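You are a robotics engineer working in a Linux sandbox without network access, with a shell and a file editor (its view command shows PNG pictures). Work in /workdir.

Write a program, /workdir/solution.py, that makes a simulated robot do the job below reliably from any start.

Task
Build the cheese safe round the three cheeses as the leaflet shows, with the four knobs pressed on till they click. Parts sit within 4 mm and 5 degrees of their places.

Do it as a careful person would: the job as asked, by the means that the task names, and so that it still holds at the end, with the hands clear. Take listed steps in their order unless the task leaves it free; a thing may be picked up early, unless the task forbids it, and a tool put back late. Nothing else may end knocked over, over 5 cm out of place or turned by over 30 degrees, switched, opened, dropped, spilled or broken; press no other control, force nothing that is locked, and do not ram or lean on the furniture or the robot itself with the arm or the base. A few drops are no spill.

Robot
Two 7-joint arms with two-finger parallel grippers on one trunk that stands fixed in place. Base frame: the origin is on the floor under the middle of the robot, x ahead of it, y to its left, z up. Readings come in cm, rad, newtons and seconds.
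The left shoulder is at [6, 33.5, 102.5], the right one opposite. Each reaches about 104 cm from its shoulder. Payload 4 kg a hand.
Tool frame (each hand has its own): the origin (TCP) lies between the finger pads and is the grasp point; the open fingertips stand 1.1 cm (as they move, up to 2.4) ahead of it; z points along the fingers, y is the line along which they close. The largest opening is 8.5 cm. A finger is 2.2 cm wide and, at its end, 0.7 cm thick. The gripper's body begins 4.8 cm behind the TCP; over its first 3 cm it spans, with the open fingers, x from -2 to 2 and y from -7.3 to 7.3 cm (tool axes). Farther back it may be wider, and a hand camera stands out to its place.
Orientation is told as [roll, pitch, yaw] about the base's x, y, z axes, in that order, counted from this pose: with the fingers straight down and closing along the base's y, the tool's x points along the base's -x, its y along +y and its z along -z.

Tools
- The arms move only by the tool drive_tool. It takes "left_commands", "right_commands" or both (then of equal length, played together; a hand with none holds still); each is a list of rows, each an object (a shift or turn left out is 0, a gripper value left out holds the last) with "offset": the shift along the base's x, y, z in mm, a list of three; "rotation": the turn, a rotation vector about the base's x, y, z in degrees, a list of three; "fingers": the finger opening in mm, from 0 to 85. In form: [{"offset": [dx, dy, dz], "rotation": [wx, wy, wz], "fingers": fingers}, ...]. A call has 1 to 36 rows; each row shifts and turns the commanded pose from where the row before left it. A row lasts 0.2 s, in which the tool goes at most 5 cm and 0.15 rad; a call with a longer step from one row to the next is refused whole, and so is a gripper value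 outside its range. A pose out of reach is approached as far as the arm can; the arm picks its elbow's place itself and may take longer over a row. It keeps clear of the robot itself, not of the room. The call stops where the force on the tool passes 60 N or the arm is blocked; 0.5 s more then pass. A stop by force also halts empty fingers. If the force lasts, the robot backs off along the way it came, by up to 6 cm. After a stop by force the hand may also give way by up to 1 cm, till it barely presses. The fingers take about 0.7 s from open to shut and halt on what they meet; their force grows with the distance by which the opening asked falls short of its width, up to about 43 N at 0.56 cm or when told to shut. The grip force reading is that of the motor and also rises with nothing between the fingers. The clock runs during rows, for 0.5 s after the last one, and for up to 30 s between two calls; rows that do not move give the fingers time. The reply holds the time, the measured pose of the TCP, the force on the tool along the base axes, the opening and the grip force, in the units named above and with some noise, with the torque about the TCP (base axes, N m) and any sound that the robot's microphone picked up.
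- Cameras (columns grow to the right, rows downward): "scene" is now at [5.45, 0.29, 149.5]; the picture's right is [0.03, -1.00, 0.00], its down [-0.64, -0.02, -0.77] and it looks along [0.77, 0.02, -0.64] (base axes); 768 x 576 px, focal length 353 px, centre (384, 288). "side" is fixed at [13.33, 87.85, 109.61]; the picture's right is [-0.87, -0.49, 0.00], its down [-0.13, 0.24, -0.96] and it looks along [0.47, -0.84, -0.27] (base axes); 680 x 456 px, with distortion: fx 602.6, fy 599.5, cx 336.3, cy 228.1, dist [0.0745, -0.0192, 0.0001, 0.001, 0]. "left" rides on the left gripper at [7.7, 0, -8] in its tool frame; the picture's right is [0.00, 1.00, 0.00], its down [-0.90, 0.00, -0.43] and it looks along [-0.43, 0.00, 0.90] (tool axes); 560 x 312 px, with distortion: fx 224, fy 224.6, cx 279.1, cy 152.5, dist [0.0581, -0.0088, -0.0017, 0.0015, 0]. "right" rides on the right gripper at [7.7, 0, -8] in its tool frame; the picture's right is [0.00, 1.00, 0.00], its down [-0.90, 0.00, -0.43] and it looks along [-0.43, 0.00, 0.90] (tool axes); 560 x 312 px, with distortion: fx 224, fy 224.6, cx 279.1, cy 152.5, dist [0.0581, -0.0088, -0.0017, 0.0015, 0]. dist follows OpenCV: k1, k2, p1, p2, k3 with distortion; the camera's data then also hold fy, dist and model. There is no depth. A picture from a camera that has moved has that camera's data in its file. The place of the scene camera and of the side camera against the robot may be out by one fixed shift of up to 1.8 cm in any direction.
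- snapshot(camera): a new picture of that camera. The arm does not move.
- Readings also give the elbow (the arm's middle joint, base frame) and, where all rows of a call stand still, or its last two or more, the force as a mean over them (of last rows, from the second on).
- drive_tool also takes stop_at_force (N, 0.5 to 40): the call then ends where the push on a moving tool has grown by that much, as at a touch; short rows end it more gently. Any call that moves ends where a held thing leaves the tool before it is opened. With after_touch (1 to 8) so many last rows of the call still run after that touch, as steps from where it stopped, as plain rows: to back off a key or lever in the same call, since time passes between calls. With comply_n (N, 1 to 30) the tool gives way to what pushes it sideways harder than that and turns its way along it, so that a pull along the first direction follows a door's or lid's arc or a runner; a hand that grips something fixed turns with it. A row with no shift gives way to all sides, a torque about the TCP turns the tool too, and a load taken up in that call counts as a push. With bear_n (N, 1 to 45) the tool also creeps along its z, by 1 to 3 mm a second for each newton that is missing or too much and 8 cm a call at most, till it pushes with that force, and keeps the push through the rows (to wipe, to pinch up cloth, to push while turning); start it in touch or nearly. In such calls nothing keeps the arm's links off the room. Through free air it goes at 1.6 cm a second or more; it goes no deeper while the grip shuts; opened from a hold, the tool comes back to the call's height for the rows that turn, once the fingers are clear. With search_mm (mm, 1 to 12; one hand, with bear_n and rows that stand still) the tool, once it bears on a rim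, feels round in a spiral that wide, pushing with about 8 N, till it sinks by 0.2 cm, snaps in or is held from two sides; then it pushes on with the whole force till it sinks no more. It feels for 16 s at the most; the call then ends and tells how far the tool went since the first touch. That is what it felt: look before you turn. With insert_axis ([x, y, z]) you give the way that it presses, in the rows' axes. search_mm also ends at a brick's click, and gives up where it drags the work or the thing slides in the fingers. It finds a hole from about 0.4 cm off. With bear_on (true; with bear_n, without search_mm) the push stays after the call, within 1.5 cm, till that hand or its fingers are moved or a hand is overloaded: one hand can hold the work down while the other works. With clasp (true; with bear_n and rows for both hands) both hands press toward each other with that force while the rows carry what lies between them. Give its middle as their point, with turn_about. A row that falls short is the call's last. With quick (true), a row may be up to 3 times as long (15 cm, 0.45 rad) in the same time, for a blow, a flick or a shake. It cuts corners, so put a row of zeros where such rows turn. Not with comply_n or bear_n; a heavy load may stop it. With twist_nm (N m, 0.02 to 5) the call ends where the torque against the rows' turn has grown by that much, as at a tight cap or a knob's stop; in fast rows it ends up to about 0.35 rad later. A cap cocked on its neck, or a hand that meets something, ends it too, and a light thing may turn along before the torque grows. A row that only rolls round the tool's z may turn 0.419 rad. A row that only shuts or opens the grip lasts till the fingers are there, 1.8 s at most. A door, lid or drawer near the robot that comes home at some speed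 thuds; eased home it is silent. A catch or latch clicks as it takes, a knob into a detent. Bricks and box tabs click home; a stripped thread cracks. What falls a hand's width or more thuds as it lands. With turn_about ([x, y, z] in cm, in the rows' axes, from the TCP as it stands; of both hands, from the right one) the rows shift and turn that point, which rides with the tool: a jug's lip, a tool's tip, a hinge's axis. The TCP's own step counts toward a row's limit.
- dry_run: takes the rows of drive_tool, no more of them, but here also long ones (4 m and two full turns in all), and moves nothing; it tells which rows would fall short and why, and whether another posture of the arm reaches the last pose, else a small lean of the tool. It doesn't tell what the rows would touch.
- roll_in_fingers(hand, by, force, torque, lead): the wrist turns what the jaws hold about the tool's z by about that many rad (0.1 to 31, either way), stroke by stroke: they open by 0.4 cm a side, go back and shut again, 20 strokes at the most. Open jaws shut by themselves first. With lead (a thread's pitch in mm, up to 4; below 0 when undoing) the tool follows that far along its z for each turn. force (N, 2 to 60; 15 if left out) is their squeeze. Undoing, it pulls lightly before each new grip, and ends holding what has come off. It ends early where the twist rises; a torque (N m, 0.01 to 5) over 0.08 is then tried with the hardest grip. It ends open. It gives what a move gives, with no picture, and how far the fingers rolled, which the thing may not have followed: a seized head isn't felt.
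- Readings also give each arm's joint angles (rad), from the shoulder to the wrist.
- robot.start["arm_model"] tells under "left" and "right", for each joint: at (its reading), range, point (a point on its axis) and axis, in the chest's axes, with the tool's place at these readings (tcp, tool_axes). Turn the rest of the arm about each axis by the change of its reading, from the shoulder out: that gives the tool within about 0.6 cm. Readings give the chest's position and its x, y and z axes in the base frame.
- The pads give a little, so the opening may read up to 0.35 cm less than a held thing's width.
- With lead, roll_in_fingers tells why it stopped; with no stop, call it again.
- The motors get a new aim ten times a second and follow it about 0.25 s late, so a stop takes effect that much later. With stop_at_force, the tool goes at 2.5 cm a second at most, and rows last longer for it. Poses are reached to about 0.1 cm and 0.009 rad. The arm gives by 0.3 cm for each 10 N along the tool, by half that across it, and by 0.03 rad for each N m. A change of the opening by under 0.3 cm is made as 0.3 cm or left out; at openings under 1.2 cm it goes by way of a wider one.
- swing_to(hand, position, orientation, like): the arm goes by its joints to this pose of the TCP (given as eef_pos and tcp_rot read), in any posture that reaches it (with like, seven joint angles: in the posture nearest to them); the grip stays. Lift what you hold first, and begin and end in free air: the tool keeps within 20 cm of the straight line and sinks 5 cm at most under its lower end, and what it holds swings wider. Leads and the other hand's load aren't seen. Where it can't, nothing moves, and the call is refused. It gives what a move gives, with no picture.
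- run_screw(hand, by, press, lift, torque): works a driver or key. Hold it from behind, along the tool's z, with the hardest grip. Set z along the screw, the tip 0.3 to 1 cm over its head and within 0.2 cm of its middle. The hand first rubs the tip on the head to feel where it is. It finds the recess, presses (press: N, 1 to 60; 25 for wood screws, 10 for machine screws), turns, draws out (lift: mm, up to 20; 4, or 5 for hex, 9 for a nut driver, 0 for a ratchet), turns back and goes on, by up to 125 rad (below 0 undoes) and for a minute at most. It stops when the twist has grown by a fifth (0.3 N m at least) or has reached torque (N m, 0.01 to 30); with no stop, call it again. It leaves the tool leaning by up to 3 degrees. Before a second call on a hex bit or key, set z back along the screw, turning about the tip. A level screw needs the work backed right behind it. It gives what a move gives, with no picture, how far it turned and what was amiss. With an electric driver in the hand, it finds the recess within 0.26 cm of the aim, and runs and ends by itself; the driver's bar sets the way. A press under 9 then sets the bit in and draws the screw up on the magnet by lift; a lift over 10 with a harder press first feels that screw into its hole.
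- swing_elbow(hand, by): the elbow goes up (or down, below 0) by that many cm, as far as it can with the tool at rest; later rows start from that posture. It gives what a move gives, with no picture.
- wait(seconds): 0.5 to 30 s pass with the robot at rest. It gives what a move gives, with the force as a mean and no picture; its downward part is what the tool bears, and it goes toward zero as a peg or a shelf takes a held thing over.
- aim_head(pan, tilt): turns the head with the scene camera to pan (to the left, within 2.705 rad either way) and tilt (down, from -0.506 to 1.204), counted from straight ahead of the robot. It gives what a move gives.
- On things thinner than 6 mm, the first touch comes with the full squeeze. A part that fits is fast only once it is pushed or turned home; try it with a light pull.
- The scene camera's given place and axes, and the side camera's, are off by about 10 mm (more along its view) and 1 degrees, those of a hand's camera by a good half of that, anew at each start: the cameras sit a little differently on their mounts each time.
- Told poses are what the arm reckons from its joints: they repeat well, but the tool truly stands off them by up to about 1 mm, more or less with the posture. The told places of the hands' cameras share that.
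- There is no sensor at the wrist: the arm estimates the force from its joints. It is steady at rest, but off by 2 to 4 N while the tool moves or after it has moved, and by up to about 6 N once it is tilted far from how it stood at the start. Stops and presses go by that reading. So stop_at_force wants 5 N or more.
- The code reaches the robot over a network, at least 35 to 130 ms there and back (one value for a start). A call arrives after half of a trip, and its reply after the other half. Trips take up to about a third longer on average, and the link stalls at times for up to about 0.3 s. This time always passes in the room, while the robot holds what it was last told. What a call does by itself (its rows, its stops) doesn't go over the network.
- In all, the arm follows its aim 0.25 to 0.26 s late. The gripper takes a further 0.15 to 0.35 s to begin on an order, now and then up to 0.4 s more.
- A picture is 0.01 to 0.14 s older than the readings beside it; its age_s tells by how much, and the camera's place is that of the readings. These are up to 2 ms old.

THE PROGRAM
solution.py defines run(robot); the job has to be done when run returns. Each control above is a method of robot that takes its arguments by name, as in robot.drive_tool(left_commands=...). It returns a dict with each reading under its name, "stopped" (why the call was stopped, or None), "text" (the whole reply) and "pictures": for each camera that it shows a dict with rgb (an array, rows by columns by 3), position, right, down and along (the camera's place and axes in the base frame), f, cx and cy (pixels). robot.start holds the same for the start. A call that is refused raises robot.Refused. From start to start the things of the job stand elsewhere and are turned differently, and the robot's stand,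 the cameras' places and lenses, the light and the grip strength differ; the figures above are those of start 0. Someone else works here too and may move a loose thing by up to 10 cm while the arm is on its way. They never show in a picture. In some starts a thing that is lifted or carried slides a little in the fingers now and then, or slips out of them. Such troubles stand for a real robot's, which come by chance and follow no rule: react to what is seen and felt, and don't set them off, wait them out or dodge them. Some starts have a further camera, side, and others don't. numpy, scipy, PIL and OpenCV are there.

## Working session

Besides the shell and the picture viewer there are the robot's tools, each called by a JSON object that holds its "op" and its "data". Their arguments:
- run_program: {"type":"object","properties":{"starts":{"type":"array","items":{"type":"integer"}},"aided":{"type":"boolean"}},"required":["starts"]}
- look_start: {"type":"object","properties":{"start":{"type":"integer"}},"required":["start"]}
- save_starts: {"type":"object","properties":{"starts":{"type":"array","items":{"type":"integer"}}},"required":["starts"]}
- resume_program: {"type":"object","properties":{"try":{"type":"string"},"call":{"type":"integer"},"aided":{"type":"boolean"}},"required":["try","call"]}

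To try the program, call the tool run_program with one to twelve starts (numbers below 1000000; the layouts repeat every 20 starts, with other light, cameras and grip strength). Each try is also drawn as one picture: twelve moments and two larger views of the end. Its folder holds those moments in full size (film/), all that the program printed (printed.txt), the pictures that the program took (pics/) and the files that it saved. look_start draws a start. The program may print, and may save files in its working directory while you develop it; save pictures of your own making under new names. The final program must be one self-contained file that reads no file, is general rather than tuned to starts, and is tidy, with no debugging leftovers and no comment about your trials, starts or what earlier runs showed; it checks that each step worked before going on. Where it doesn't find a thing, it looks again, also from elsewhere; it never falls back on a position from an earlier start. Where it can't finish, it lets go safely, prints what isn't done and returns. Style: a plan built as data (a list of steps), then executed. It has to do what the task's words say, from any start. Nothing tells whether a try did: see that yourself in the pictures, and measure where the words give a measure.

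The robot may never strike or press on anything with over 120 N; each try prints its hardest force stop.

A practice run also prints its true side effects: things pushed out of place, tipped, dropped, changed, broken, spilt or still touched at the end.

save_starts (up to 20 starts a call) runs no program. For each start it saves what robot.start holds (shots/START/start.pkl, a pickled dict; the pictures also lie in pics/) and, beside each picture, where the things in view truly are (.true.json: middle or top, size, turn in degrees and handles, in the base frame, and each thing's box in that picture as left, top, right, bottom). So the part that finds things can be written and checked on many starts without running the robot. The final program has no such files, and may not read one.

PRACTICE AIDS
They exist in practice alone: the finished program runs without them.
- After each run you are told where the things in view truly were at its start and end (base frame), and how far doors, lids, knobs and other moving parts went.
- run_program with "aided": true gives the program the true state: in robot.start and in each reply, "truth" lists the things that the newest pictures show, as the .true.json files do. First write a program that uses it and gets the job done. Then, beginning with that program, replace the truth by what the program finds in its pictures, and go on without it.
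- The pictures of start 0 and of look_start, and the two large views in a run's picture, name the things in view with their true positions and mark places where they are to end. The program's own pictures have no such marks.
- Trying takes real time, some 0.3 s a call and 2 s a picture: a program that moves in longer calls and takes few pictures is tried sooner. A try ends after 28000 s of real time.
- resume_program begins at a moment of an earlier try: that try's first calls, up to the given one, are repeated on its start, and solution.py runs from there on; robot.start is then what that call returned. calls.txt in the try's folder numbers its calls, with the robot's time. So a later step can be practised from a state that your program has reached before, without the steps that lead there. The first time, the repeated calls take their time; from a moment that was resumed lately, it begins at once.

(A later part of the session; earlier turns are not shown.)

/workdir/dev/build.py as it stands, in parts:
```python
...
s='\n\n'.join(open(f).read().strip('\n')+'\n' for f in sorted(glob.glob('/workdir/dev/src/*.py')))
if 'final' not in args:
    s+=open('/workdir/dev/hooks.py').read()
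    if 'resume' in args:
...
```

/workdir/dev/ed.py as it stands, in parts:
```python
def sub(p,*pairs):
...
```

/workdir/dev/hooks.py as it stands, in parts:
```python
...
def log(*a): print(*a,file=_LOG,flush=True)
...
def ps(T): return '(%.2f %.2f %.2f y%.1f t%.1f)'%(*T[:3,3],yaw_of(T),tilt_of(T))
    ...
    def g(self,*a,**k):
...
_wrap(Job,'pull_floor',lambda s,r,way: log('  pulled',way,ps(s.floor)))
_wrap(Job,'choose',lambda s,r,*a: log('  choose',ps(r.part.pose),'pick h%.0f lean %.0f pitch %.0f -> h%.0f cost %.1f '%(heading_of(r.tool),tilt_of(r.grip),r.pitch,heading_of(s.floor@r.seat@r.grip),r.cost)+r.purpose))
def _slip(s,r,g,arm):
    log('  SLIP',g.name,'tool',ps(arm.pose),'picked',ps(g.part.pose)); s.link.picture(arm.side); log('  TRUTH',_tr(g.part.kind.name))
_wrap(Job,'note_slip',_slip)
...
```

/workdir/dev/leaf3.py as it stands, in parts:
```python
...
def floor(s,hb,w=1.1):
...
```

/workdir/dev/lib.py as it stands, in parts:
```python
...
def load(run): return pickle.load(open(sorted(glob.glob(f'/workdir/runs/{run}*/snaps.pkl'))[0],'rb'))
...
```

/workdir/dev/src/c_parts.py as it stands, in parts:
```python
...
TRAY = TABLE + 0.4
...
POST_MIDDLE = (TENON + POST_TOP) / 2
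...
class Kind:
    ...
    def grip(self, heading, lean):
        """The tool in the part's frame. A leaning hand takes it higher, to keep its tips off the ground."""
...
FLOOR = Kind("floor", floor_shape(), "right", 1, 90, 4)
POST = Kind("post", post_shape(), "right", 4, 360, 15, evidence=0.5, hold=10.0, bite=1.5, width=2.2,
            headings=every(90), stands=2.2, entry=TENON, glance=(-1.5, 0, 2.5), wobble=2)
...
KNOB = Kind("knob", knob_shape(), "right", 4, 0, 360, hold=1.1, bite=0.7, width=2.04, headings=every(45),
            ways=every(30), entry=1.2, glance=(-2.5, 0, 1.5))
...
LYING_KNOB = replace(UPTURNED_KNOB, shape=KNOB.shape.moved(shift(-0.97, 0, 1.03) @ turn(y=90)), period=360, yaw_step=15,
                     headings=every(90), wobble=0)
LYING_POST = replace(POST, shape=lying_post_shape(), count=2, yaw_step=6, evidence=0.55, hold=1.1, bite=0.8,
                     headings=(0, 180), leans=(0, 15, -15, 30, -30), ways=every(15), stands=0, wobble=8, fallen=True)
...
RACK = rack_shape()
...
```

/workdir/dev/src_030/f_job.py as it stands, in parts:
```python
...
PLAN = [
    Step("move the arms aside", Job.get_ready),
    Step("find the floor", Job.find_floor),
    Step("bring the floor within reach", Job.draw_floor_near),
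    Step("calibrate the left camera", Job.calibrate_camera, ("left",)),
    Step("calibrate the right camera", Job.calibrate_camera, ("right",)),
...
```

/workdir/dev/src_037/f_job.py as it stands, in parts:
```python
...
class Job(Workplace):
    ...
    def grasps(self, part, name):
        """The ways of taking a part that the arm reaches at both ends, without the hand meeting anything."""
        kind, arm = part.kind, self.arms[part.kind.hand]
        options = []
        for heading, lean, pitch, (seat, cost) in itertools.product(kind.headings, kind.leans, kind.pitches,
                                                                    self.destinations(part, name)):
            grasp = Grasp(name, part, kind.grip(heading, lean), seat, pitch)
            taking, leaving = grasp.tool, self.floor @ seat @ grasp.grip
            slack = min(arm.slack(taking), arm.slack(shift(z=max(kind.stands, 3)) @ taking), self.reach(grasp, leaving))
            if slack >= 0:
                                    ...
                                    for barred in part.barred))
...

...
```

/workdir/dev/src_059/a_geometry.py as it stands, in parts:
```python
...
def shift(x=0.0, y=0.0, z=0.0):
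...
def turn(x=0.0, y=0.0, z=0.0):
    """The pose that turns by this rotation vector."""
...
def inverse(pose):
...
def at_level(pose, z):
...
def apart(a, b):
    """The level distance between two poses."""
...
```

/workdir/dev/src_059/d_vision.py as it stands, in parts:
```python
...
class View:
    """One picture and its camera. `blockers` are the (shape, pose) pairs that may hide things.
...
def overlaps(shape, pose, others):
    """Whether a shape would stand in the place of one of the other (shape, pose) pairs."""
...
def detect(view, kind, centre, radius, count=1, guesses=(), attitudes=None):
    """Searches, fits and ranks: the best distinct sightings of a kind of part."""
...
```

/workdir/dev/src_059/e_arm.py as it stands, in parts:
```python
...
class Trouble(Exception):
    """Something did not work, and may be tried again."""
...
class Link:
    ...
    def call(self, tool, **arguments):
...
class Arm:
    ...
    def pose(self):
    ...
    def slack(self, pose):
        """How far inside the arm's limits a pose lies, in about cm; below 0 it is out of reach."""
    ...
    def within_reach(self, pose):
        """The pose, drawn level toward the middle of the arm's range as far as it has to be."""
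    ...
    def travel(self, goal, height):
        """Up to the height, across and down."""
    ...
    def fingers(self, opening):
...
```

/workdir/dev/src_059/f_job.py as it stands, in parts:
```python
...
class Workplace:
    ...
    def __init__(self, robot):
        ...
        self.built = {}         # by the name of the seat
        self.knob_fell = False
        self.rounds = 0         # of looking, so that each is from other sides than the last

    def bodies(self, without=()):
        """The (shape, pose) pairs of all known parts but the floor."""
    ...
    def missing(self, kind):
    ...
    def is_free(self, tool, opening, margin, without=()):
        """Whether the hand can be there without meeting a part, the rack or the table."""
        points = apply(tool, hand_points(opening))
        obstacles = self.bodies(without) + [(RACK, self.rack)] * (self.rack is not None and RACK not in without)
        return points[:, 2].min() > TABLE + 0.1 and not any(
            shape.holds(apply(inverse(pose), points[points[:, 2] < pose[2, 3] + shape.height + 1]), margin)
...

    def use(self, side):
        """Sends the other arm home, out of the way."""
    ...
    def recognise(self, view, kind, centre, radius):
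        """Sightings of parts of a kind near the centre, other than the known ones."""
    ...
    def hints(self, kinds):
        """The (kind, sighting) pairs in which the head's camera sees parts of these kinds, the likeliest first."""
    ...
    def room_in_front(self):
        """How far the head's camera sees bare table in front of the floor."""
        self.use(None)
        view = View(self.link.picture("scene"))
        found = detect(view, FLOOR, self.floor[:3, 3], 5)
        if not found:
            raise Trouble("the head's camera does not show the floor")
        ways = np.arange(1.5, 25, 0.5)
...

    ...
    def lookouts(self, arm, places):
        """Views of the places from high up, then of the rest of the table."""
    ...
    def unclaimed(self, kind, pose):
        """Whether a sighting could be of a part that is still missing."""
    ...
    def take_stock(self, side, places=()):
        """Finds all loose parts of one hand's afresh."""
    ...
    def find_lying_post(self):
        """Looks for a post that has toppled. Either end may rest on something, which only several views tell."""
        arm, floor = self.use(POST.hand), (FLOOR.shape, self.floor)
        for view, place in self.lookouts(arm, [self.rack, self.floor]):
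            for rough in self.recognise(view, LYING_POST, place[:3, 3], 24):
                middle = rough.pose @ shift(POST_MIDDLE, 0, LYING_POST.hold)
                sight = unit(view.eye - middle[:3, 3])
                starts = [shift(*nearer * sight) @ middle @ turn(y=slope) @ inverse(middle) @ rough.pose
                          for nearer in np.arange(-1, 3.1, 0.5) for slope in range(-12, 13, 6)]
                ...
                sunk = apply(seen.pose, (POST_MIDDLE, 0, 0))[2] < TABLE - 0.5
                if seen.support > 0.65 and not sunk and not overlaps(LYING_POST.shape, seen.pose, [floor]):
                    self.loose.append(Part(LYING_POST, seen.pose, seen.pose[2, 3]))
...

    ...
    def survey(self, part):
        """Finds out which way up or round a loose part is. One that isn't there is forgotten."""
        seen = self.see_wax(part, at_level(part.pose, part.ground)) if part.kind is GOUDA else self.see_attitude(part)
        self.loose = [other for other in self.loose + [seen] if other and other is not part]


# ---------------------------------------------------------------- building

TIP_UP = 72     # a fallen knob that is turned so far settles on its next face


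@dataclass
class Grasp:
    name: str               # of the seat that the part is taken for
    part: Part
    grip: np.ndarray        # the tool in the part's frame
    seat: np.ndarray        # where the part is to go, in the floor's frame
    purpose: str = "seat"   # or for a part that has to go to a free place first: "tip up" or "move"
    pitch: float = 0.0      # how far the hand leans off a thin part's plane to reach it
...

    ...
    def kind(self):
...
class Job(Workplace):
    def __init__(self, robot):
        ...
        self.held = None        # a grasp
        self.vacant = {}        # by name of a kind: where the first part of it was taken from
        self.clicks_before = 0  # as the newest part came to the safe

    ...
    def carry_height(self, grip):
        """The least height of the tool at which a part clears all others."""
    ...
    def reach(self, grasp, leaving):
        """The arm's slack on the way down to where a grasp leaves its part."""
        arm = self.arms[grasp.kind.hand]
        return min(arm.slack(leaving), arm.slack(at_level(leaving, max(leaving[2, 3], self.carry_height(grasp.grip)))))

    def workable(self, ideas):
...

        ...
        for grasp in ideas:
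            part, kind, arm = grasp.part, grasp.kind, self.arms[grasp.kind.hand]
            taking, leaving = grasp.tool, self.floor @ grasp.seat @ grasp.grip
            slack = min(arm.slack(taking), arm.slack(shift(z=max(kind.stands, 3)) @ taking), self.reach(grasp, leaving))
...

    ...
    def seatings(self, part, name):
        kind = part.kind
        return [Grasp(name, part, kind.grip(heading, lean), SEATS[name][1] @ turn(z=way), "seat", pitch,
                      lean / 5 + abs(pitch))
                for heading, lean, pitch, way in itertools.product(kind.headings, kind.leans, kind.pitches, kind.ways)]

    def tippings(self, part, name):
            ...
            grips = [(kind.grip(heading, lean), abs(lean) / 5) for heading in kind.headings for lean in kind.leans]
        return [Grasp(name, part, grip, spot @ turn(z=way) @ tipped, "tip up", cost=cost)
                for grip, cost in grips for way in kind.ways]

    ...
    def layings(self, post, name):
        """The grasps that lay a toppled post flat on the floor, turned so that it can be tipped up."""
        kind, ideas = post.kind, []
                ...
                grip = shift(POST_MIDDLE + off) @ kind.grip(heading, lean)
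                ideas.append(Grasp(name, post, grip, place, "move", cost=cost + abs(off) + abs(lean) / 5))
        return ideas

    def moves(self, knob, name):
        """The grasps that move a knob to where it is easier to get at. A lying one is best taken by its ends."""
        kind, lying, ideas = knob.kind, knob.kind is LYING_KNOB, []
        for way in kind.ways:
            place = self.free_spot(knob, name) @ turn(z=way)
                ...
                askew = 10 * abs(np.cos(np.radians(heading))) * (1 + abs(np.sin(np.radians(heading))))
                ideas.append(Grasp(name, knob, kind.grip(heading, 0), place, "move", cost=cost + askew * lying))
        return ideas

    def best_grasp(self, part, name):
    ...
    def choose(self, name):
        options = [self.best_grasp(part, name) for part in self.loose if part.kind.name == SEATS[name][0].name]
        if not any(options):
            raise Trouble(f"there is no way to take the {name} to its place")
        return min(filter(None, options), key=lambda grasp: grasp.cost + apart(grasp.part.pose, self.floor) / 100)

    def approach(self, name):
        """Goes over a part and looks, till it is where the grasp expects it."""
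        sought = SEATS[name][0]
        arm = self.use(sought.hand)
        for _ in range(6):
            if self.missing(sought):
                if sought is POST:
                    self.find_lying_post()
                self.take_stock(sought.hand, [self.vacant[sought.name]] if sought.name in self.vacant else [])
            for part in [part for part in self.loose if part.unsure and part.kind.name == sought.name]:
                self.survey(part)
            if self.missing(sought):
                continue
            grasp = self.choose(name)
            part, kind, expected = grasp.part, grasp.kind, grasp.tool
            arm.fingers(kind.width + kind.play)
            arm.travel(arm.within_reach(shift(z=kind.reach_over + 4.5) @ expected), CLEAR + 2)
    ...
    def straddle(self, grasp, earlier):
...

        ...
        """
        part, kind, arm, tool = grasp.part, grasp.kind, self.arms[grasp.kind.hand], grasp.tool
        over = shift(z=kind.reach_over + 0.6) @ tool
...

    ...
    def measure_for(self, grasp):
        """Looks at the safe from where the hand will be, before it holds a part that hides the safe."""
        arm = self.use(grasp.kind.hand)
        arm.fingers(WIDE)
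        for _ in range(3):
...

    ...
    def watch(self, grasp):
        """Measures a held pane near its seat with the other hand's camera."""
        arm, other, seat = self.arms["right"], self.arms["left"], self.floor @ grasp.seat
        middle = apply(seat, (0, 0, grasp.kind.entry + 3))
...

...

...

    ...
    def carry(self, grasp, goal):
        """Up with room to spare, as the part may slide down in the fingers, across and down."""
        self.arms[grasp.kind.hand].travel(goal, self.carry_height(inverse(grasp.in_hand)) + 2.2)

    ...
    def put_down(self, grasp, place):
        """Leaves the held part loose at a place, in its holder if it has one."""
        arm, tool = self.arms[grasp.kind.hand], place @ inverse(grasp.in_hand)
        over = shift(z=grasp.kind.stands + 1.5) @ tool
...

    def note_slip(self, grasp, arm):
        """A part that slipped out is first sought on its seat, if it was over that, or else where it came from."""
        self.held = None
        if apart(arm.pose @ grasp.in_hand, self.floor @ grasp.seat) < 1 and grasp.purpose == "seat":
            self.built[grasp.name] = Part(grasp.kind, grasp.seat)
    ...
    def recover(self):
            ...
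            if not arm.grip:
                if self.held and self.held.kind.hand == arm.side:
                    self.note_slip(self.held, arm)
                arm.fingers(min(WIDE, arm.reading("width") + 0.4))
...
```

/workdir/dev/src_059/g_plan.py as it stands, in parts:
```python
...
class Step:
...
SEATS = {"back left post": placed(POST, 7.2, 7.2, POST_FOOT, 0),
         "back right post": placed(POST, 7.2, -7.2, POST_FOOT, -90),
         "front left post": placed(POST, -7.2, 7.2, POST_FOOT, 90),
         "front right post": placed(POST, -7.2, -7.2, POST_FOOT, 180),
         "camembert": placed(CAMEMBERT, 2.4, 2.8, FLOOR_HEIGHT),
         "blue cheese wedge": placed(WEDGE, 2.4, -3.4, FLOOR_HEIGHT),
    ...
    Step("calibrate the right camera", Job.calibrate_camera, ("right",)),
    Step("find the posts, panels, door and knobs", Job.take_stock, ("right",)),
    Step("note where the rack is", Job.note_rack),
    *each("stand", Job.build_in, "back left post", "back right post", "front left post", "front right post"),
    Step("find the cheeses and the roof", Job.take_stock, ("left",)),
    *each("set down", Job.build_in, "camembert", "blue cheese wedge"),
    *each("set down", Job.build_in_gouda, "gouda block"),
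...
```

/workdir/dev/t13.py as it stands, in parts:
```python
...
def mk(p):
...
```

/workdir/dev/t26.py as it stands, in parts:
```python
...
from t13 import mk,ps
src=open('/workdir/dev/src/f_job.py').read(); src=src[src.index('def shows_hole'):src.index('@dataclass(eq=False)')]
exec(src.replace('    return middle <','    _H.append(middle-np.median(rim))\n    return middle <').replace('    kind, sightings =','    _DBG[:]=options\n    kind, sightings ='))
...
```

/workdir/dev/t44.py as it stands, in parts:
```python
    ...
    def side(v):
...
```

```bash
cd /workdir/dev; python3 - <<'E'
from ed import sub
sub('src/f_job.py',
('''        obstacles = self.bodies(without) + [(RACK, self.rack)] * (self.rack is not None and RACK not in without)
''','''        obstacles = self.bodies(without) + [(FLOOR.shape, shift(z=-margin) @ self.floor)]
        obstacles += [(RACK, self.rack)] * (self.rack is not None and RACK not in without)
'''),
('''        """Whether the hand can be there without meeting a part, the rack or the table."""''',
 '''        """Whether the hand can be there without meeting a part, the floor, the rack or the table."""'''),
('''        arm, floor = self.use(POST.hand), (FLOOR.shape, self.floor)
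''','''        arm, taken = self.use(POST.hand), self.bodies() + [(FLOOR.shape, self.floor), (RACK, self.rack)]
'''),
('''            for rough in self.recognise(view, LYING_POST, place[:3, 3], 24):
                middle''','''            for rough in self.recognise(view, LYING_POST, place[:3, 3], 24):
                if not self.unclaimed(POST, rough.pose, LYING_POST):
                    continue
                middle''') if 0 else ('''not overlaps(LYING_POST.shape, seen.pose, [floor]):''','''not overlaps(LYING_POST.shape, seen.pose, taken):'''),
('''    part: Part
    grip: np.ndarray        # the tool''','''    part: Part
    arm: Arm
    grip: np.ndarray        # the tool'''),
('''        """The arm's slack on the way down to where a grasp leaves its part."""
        arm = self.arms[grasp.kind.hand]
''','''        """The arm's slack on the way down to where a grasp leaves its part."""
        arm = grasp.arm
'''),
('''            part, kind, arm = grasp.part, grasp.kind, self.arms[grasp.kind.hand]
''','''            part, kind, arm = grasp.part, grasp.kind, grasp.arm
'''),
('''        kind = part.kind
        return [Grasp(name, part, kind.grip(heading, lean), SEATS[name][1] @ turn(z=way), "seat", pitch,
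''','''        kind, arm = part.kind, self.arms[part.kind.hand]
        return [Grasp(name, part, arm, kind.grip(heading, lean), SEATS[name][1] @ turn(z=way), "seat", pitch,
'''),
('''        return [Grasp(name, part, grip, spot @''','''        return [Grasp(name, part, self.arms[kind.hand], grip, spot @'''),
('''        """The grasps that lay a toppled post flat on the floor, turned so that it can be tipped up."""''',
 '''        """The grasps, of either hand, that lay a toppled post flat on the floor so that it can be tipped up."""'''),
('''                ideas.append(Grasp(name, post, grip, place, "move", cost=cost + abs(off) + abs(lean) / 5))
''','''                ideas += [Grasp(name, post, arm, grip, place, "move", cost=cost + abs(off) + abs(lean) / 5)
                          for arm in self.arms.values()]
'''),
('''        kind, lying, ideas = knob.kind, knob.kind is LYING_KNOB, []
''','''        kind, arm, lying, ideas = knob.kind, self.arms[KNOB.hand], knob.kind is LYING_KNOB, []
'''),
('''ideas.append(Grasp(name, knob, kind.grip(heading, 0)''','''ideas.append(Grasp(name, knob, arm, kind.grip(heading, 0)'''),
('''        options = [self.best_grasp(part, name) for part in self.loose if part.kind.name == SEATS[name][0].name]
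        if not any(options):
            raise Trouble(f"there is no way to take the {name} to its place")
        return min(filter(None, options), key=lambda grasp: grasp.cost + apart(grasp.part.pose, self.floor) / 100)
''','''        """The best grasp, of a part that has strayed from its tray if there is one, as that may be in the way.

        Parts that there seems to be no way to take are forgotten, so that they are looked for again.
        """
        parts = [part for part in self.loose if part.kind.name == SEATS[name][0].name]
        options = [grasp for grasp in (self.best_grasp(part, name) for part in parts) if grasp]
        if not options:
            self.loose = [part for part in self.loose if part not in parts]
            raise Trouble(f"there is no way to take the {name} to its place")
        return min(options, key=lambda g: (g.part.ground == TRAY, g.cost + apart(g.part.pose, self.floor) / 100))
'''),
('''        sought = SEATS[name][0]
        arm = self.use(sought.hand)
''','''        sought = SEATS[name][0]
'''),
('''            part, kind, expected = grasp.part, grasp.kind, grasp.tool
''','''            part, kind, expected, arm = grasp.part, grasp.kind, grasp.tool, self.use(grasp.arm.side)
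'''),
('''        part, kind, arm, tool = grasp.part, grasp.kind, self.arms[grasp.kind.hand], grasp.tool''','''        part, kind, arm, tool = grasp.part, grasp.kind, grasp.arm, grasp.tool'''),
('''        arm = self.use(grasp.kind.hand)
''','''        arm = self.use(grasp.arm.side)
'''),
('''        self.arms[grasp.kind.hand].travel(goal''','''        grasp.arm.travel(goal'''),
('''        arm, tool = self.arms[grasp.kind.hand], place''','''        arm, tool = grasp.arm, place'''),
('''if self.held and self.held.kind.hand == arm.side:''','''if self.held and self.held.arm is arm:'''),
('''        arm, other, seat = self.arms["right"], self.arms["left"], self.floor @ grasp.seat''','''        arm, other, seat = grasp.arm, self.arms["left"], self.floor @ grasp.seat'''),
('''    def note_slip(self, grasp, arm):''','''    def note_slip(self, grasp):'''),
('''        if apart(arm.pose @ grasp.in_hand, self.floor @ grasp.seat) < 1 and grasp.purpose == "seat":''','''        if apart(grasp.arm.pose @ grasp.in_hand, self.floor @ grasp.seat) < 1 and grasp.purpose == "seat":'''),
('''self.note_slip(self.held, arm)''','''self.note_slip(self.held)'''),
)
p='src/f_job.py'; s=open(p).read(); s=s.replace('self.arms[grasp.kind.hand]','grasp.arm'); open(p,'w').write(s)
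sub('src/g_plan.py',
('''    Step("find the cheeses and the roof", Job.take_stock, ("left",)),
''',''),
('''    Step("find the posts, panels''','''    Step("find the cheeses and the roof", Job.take_stock, ("left",)),
    Step("find the posts, panels'''))
sub('hooks.py',('''def _slip(s,r,g,arm):
''','''def _slip(s,r,g):
    arm=g.arm
'''),("""'pick h%.0f lean""","""r.arm.side[0],'pick h%.0f lean"""))
E
grep -n "self.floor is None\|views_from\|is_free" src/f_job.py; grep -n "grasp.arm" src/f_job.py | cut -c1-130
```

```text
82:    def is_free(self, tool, opening, margin, without=()):
178:    def views_from(self, arm, stands, lowest=CLEAR + 2):
181:            stand = at_level(stand, max(stand[2, 3], lowest if self.is_free(stand, WIDE, 2) else CLEAR + 2))
190:        yield from self.views_from(arm, [arm.looking_at(point, h, lean, distance) for h in headings], lowest)
204:        places = [seen.pose for _, seen in self.hints([FLOOR])] if self.floor is None else [self.floor]
206:            known, self.floor = self.floor, shift(*place[:3, 3]) if self.floor is None else self.floor
312:        for view in self.views_from(arm, sorted(stands, key=arm.slack, reverse=True)):
491:            if (self.is_free(grasp.tool, kind.width + kind.play, margin, [part, *ignored])
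492:                    and self.is_free(self.floor @ grasp.seat @ grasp.grip, kind.width + 0.8, margin, [part])):
470:        arm = grasp.arm
480:            part, kind, arm = grasp.part, grasp.kind, grasp.arm
584:            part, kind, expected, arm = grasp.part, grasp.kind, grasp.tool, self.use(grasp.arm.side)
606:        part, kind, arm, tool = grasp.part, grasp.kind, grasp.arm, grasp.tool
630:        kind, arm = grasp.kind, grasp.arm
665:        arm = self.use(grasp.arm.side)
678:        arm, other, seat = grasp.arm, self.arms["left"], self.floor @ grasp.seat
698:        arm = grasp.arm
712:        grasp.arm.travel(goal, self.carry_height(inverse(grasp.in_hand)) + 2.2)
716:        kind, arm = grasp.kind, grasp.arm
744:        arm = grasp.arm
754:        kind, arm = grasp.kind, grasp.arm
780:        arm, tool = grasp.arm, place @ inverse(grasp.in_hand)
794:        kind, arm = grasp.kind, grasp.arm
872:        if apart(grasp.arm.pose @ grasp.in_hand, self.floor @ grasp.seat) < 1 and grasp.purpose == "seat":
```

```bash
cd /workdir/dev; python3 - <<'E'
from ed import sub
sub('src/f_job.py',
('''        obstacles = self.bodies(without) + [(FLOOR.shape, shift(z=-margin) @ self.floor)]
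        obstacles += [(RACK, self.rack)] * (self.rack is not None and RACK not in without)
''','''        obstacles = self.bodies(without)
        if self.rack is not None:
            obstacles += [(FLOOR.shape, shift(z=-margin) @ self.floor)] + [(RACK, self.rack)] * (RACK not in without)
'''),
('''        self.loose = [other for other in self.loose + [seen] if other and other is not part]
''','''        self.loose = [other for other in self.loose + [seen] if other and other is not part]

    def account_for(self, kind):
        """Looks till it is known where every part of a kind is, and which way up and round."""
        for _ in range(4):
            if self.missing(kind):
                if kind is POST:
                    self.find_lying_post()
                self.take_stock(kind.hand, [self.vacant[kind.name]] if kind.name in self.vacant else [])
            for part in [part for part in self.loose if part.unsure and part.kind.name == kind.name]:
                self.survey(part)
            if not self.missing(kind):
                return
        raise Trouble(f"not found: {kind.name}")
'''),
('''            if self.missing(sought):
                if sought is POST:
                    self.find_lying_post()
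                self.take_stock(sought.hand, [self.vacant[sought.name]] if sought.name in self.vacant else [])
            for part in [part for part in self.loose if part.unsure and part.kind.name == sought.name]:
                self.survey(part)
            if self.missing(sought):
                continue
''',''),
('''        parts = [part for part in self.loose if part.kind.name == SEATS[name][0].name]
''','''        sought = SEATS[name][0]
        self.account_for(sought)
        parts = [part for part in self.loose if part.kind.name == sought.name]
'''),
('''        self.vacant = {}        # by name of a kind: where the first part of it was taken from
''',''),
('''        self.knob_fell = False
''','''        self.vacant = {}        # by the name of a kind: where the first part of it was taken from
        self.knob_fell = False
'''),
('''        arm = grasp.arm
        return min(arm.slack(leaving), arm.slack(at_level(leaving, max(leaving[2, 3], self.carry_height(grasp.grip)))))
''','''        above = at_level(leaving, max(leaving[2, 3], self.carry_height(grasp.grip)))
        return min(grasp.arm.slack(leaving), grasp.arm.slack(above))
'''))
E
cat > p4.py <<'E'
# the lying post of 059_start130: vision on the recorded views, and the planner for many resting places
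from p2 import *
S=load('059_start130')
for k in (28,32,41,42,43,48,52,56):
    p=S[k]; t=time.time()
    if p['cam']=='scene':
        print(k,'scene',[(ps(s.pose),round(s.support,2)) for s in detect(View(p),LYING_POST,(60,0,TRAY),60,2)],'%.0f s'%(time.time()-t)); continue
    j,v,T=mk(p); j.loose=[q for q in j.loose if q.pose[2,3]<74.5 or q.kind is not POST]
    c=j.floor[:3,3] if k>32 else np.array((44,-25,TRAY))
    f=j.recognise(v,LYING_POST,c,24)
    print(k,[(ps(s.pose),round(s.support,2),overlaps(LYING_POST.shape,s.pose,j.bodies()+[(RACK,p['rack'])])) for s in f],'%.0f s'%(time.time()-t))
E
python3 p4.py
```

```text
28 [('(43.47 -34.21 74.13 y84.9 t2.6)', np.float64(0.85), True)] 1 s
32 scene [('(55.27 15.44 74.95 y73.9 t5.3)', np.float64(0.83)), ('(52.09 -35.37 73.96 y143.2 t4.4)', np.float64(0.69))] 2 s
41 [('(44.76 -14.26 74.33 y-94.7 t1.4)', np.float64(0.6), True)] 1 s
42 [('(58.57 15.50 74.69 y-88.4 t8.9)', np.float64(0.58), False)] 1 s
43 [('(52.28 14.57 75.27 y67.3 t7.0)', np.float64(0.86), False)] 1 s
48 [('(61.90 27.05 73.93 y-172.2 t14.0)', np.float64(0.74), False)] 1 s
52 [('(74.16 -0.05 74.70 y-21.5 t6.6)', np.float64(0.6), False)] 1 s
56 [('(53.02 14.20 75.20 y70.7 t6.4)', np.float64(0.8), False), ('(75.99 -0.84 74.70 y-27.4 t9.4)', np.float64(0.59), False)] 2 s
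```

```bash
cd /workdir/dev; python3 - <<'E'
from ed import sub
sub('src/f_job.py',
('''        arm, taken = self.use(POST.hand), self.bodies() + [(FLOOR.shape, self.floor), (RACK, self.rack)]
        for view, place in self.lookouts(arm, [self.rack, self.floor]):
''','''        self.use(None)
        arm, taken = self.arms[POST.hand], self.bodies() + [(FLOOR.shape, self.floor), (RACK, self.rack)]
        leads = [seen.pose @ shift(POST_MIDDLE) for _, seen in self.hints([LYING_POST])[:2]]
        for view, place in self.lookouts(arm, leads + [self.rack, self.floor]):
'''))
E
cat > x_drop.py <<'E'
# practice harness: one post is let go on its way, and the try ends after the posts
PLAN[:]=PLAN[:[s.what for s in PLAN].index('stand the front right post')+1]
_carry=Job.carry; _D={}
def _cy(self,grasp,goal):
    if not _D:
        rng=np.random.default_rng(int(abs(self.floor[0,3]*1000))); _D.update(name=list(SEATS)[rng.integers(4)],part=rng.choice([0,.5,.75,1,1]))
    if grasp.name==_D['name']:
        _D['name']=None; arm=grasp.arm; h=self.carry_height(inverse(grasp.in_hand))+2.2; f=_D['part']; a=arm.pose
        T=a.copy() if f<1 else goal.copy(); T[:3,3]=a[:3,3]*(1-f)+goal[:3,3]*f
        arm.travel(arm.within_reach(at_level(T,h)),h); log('  INJECT',f,ps(arm.pose)); arm.fingers(3.2); self.link.call('wait',seconds=1.5)
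        raise Trouble('injected drop')
    return _carry(self,grasp,goal)
Job.carry=_cy
E
cd ..; python3 dev/build.py dev/x_drop.py
```

```text
2218 lines
```

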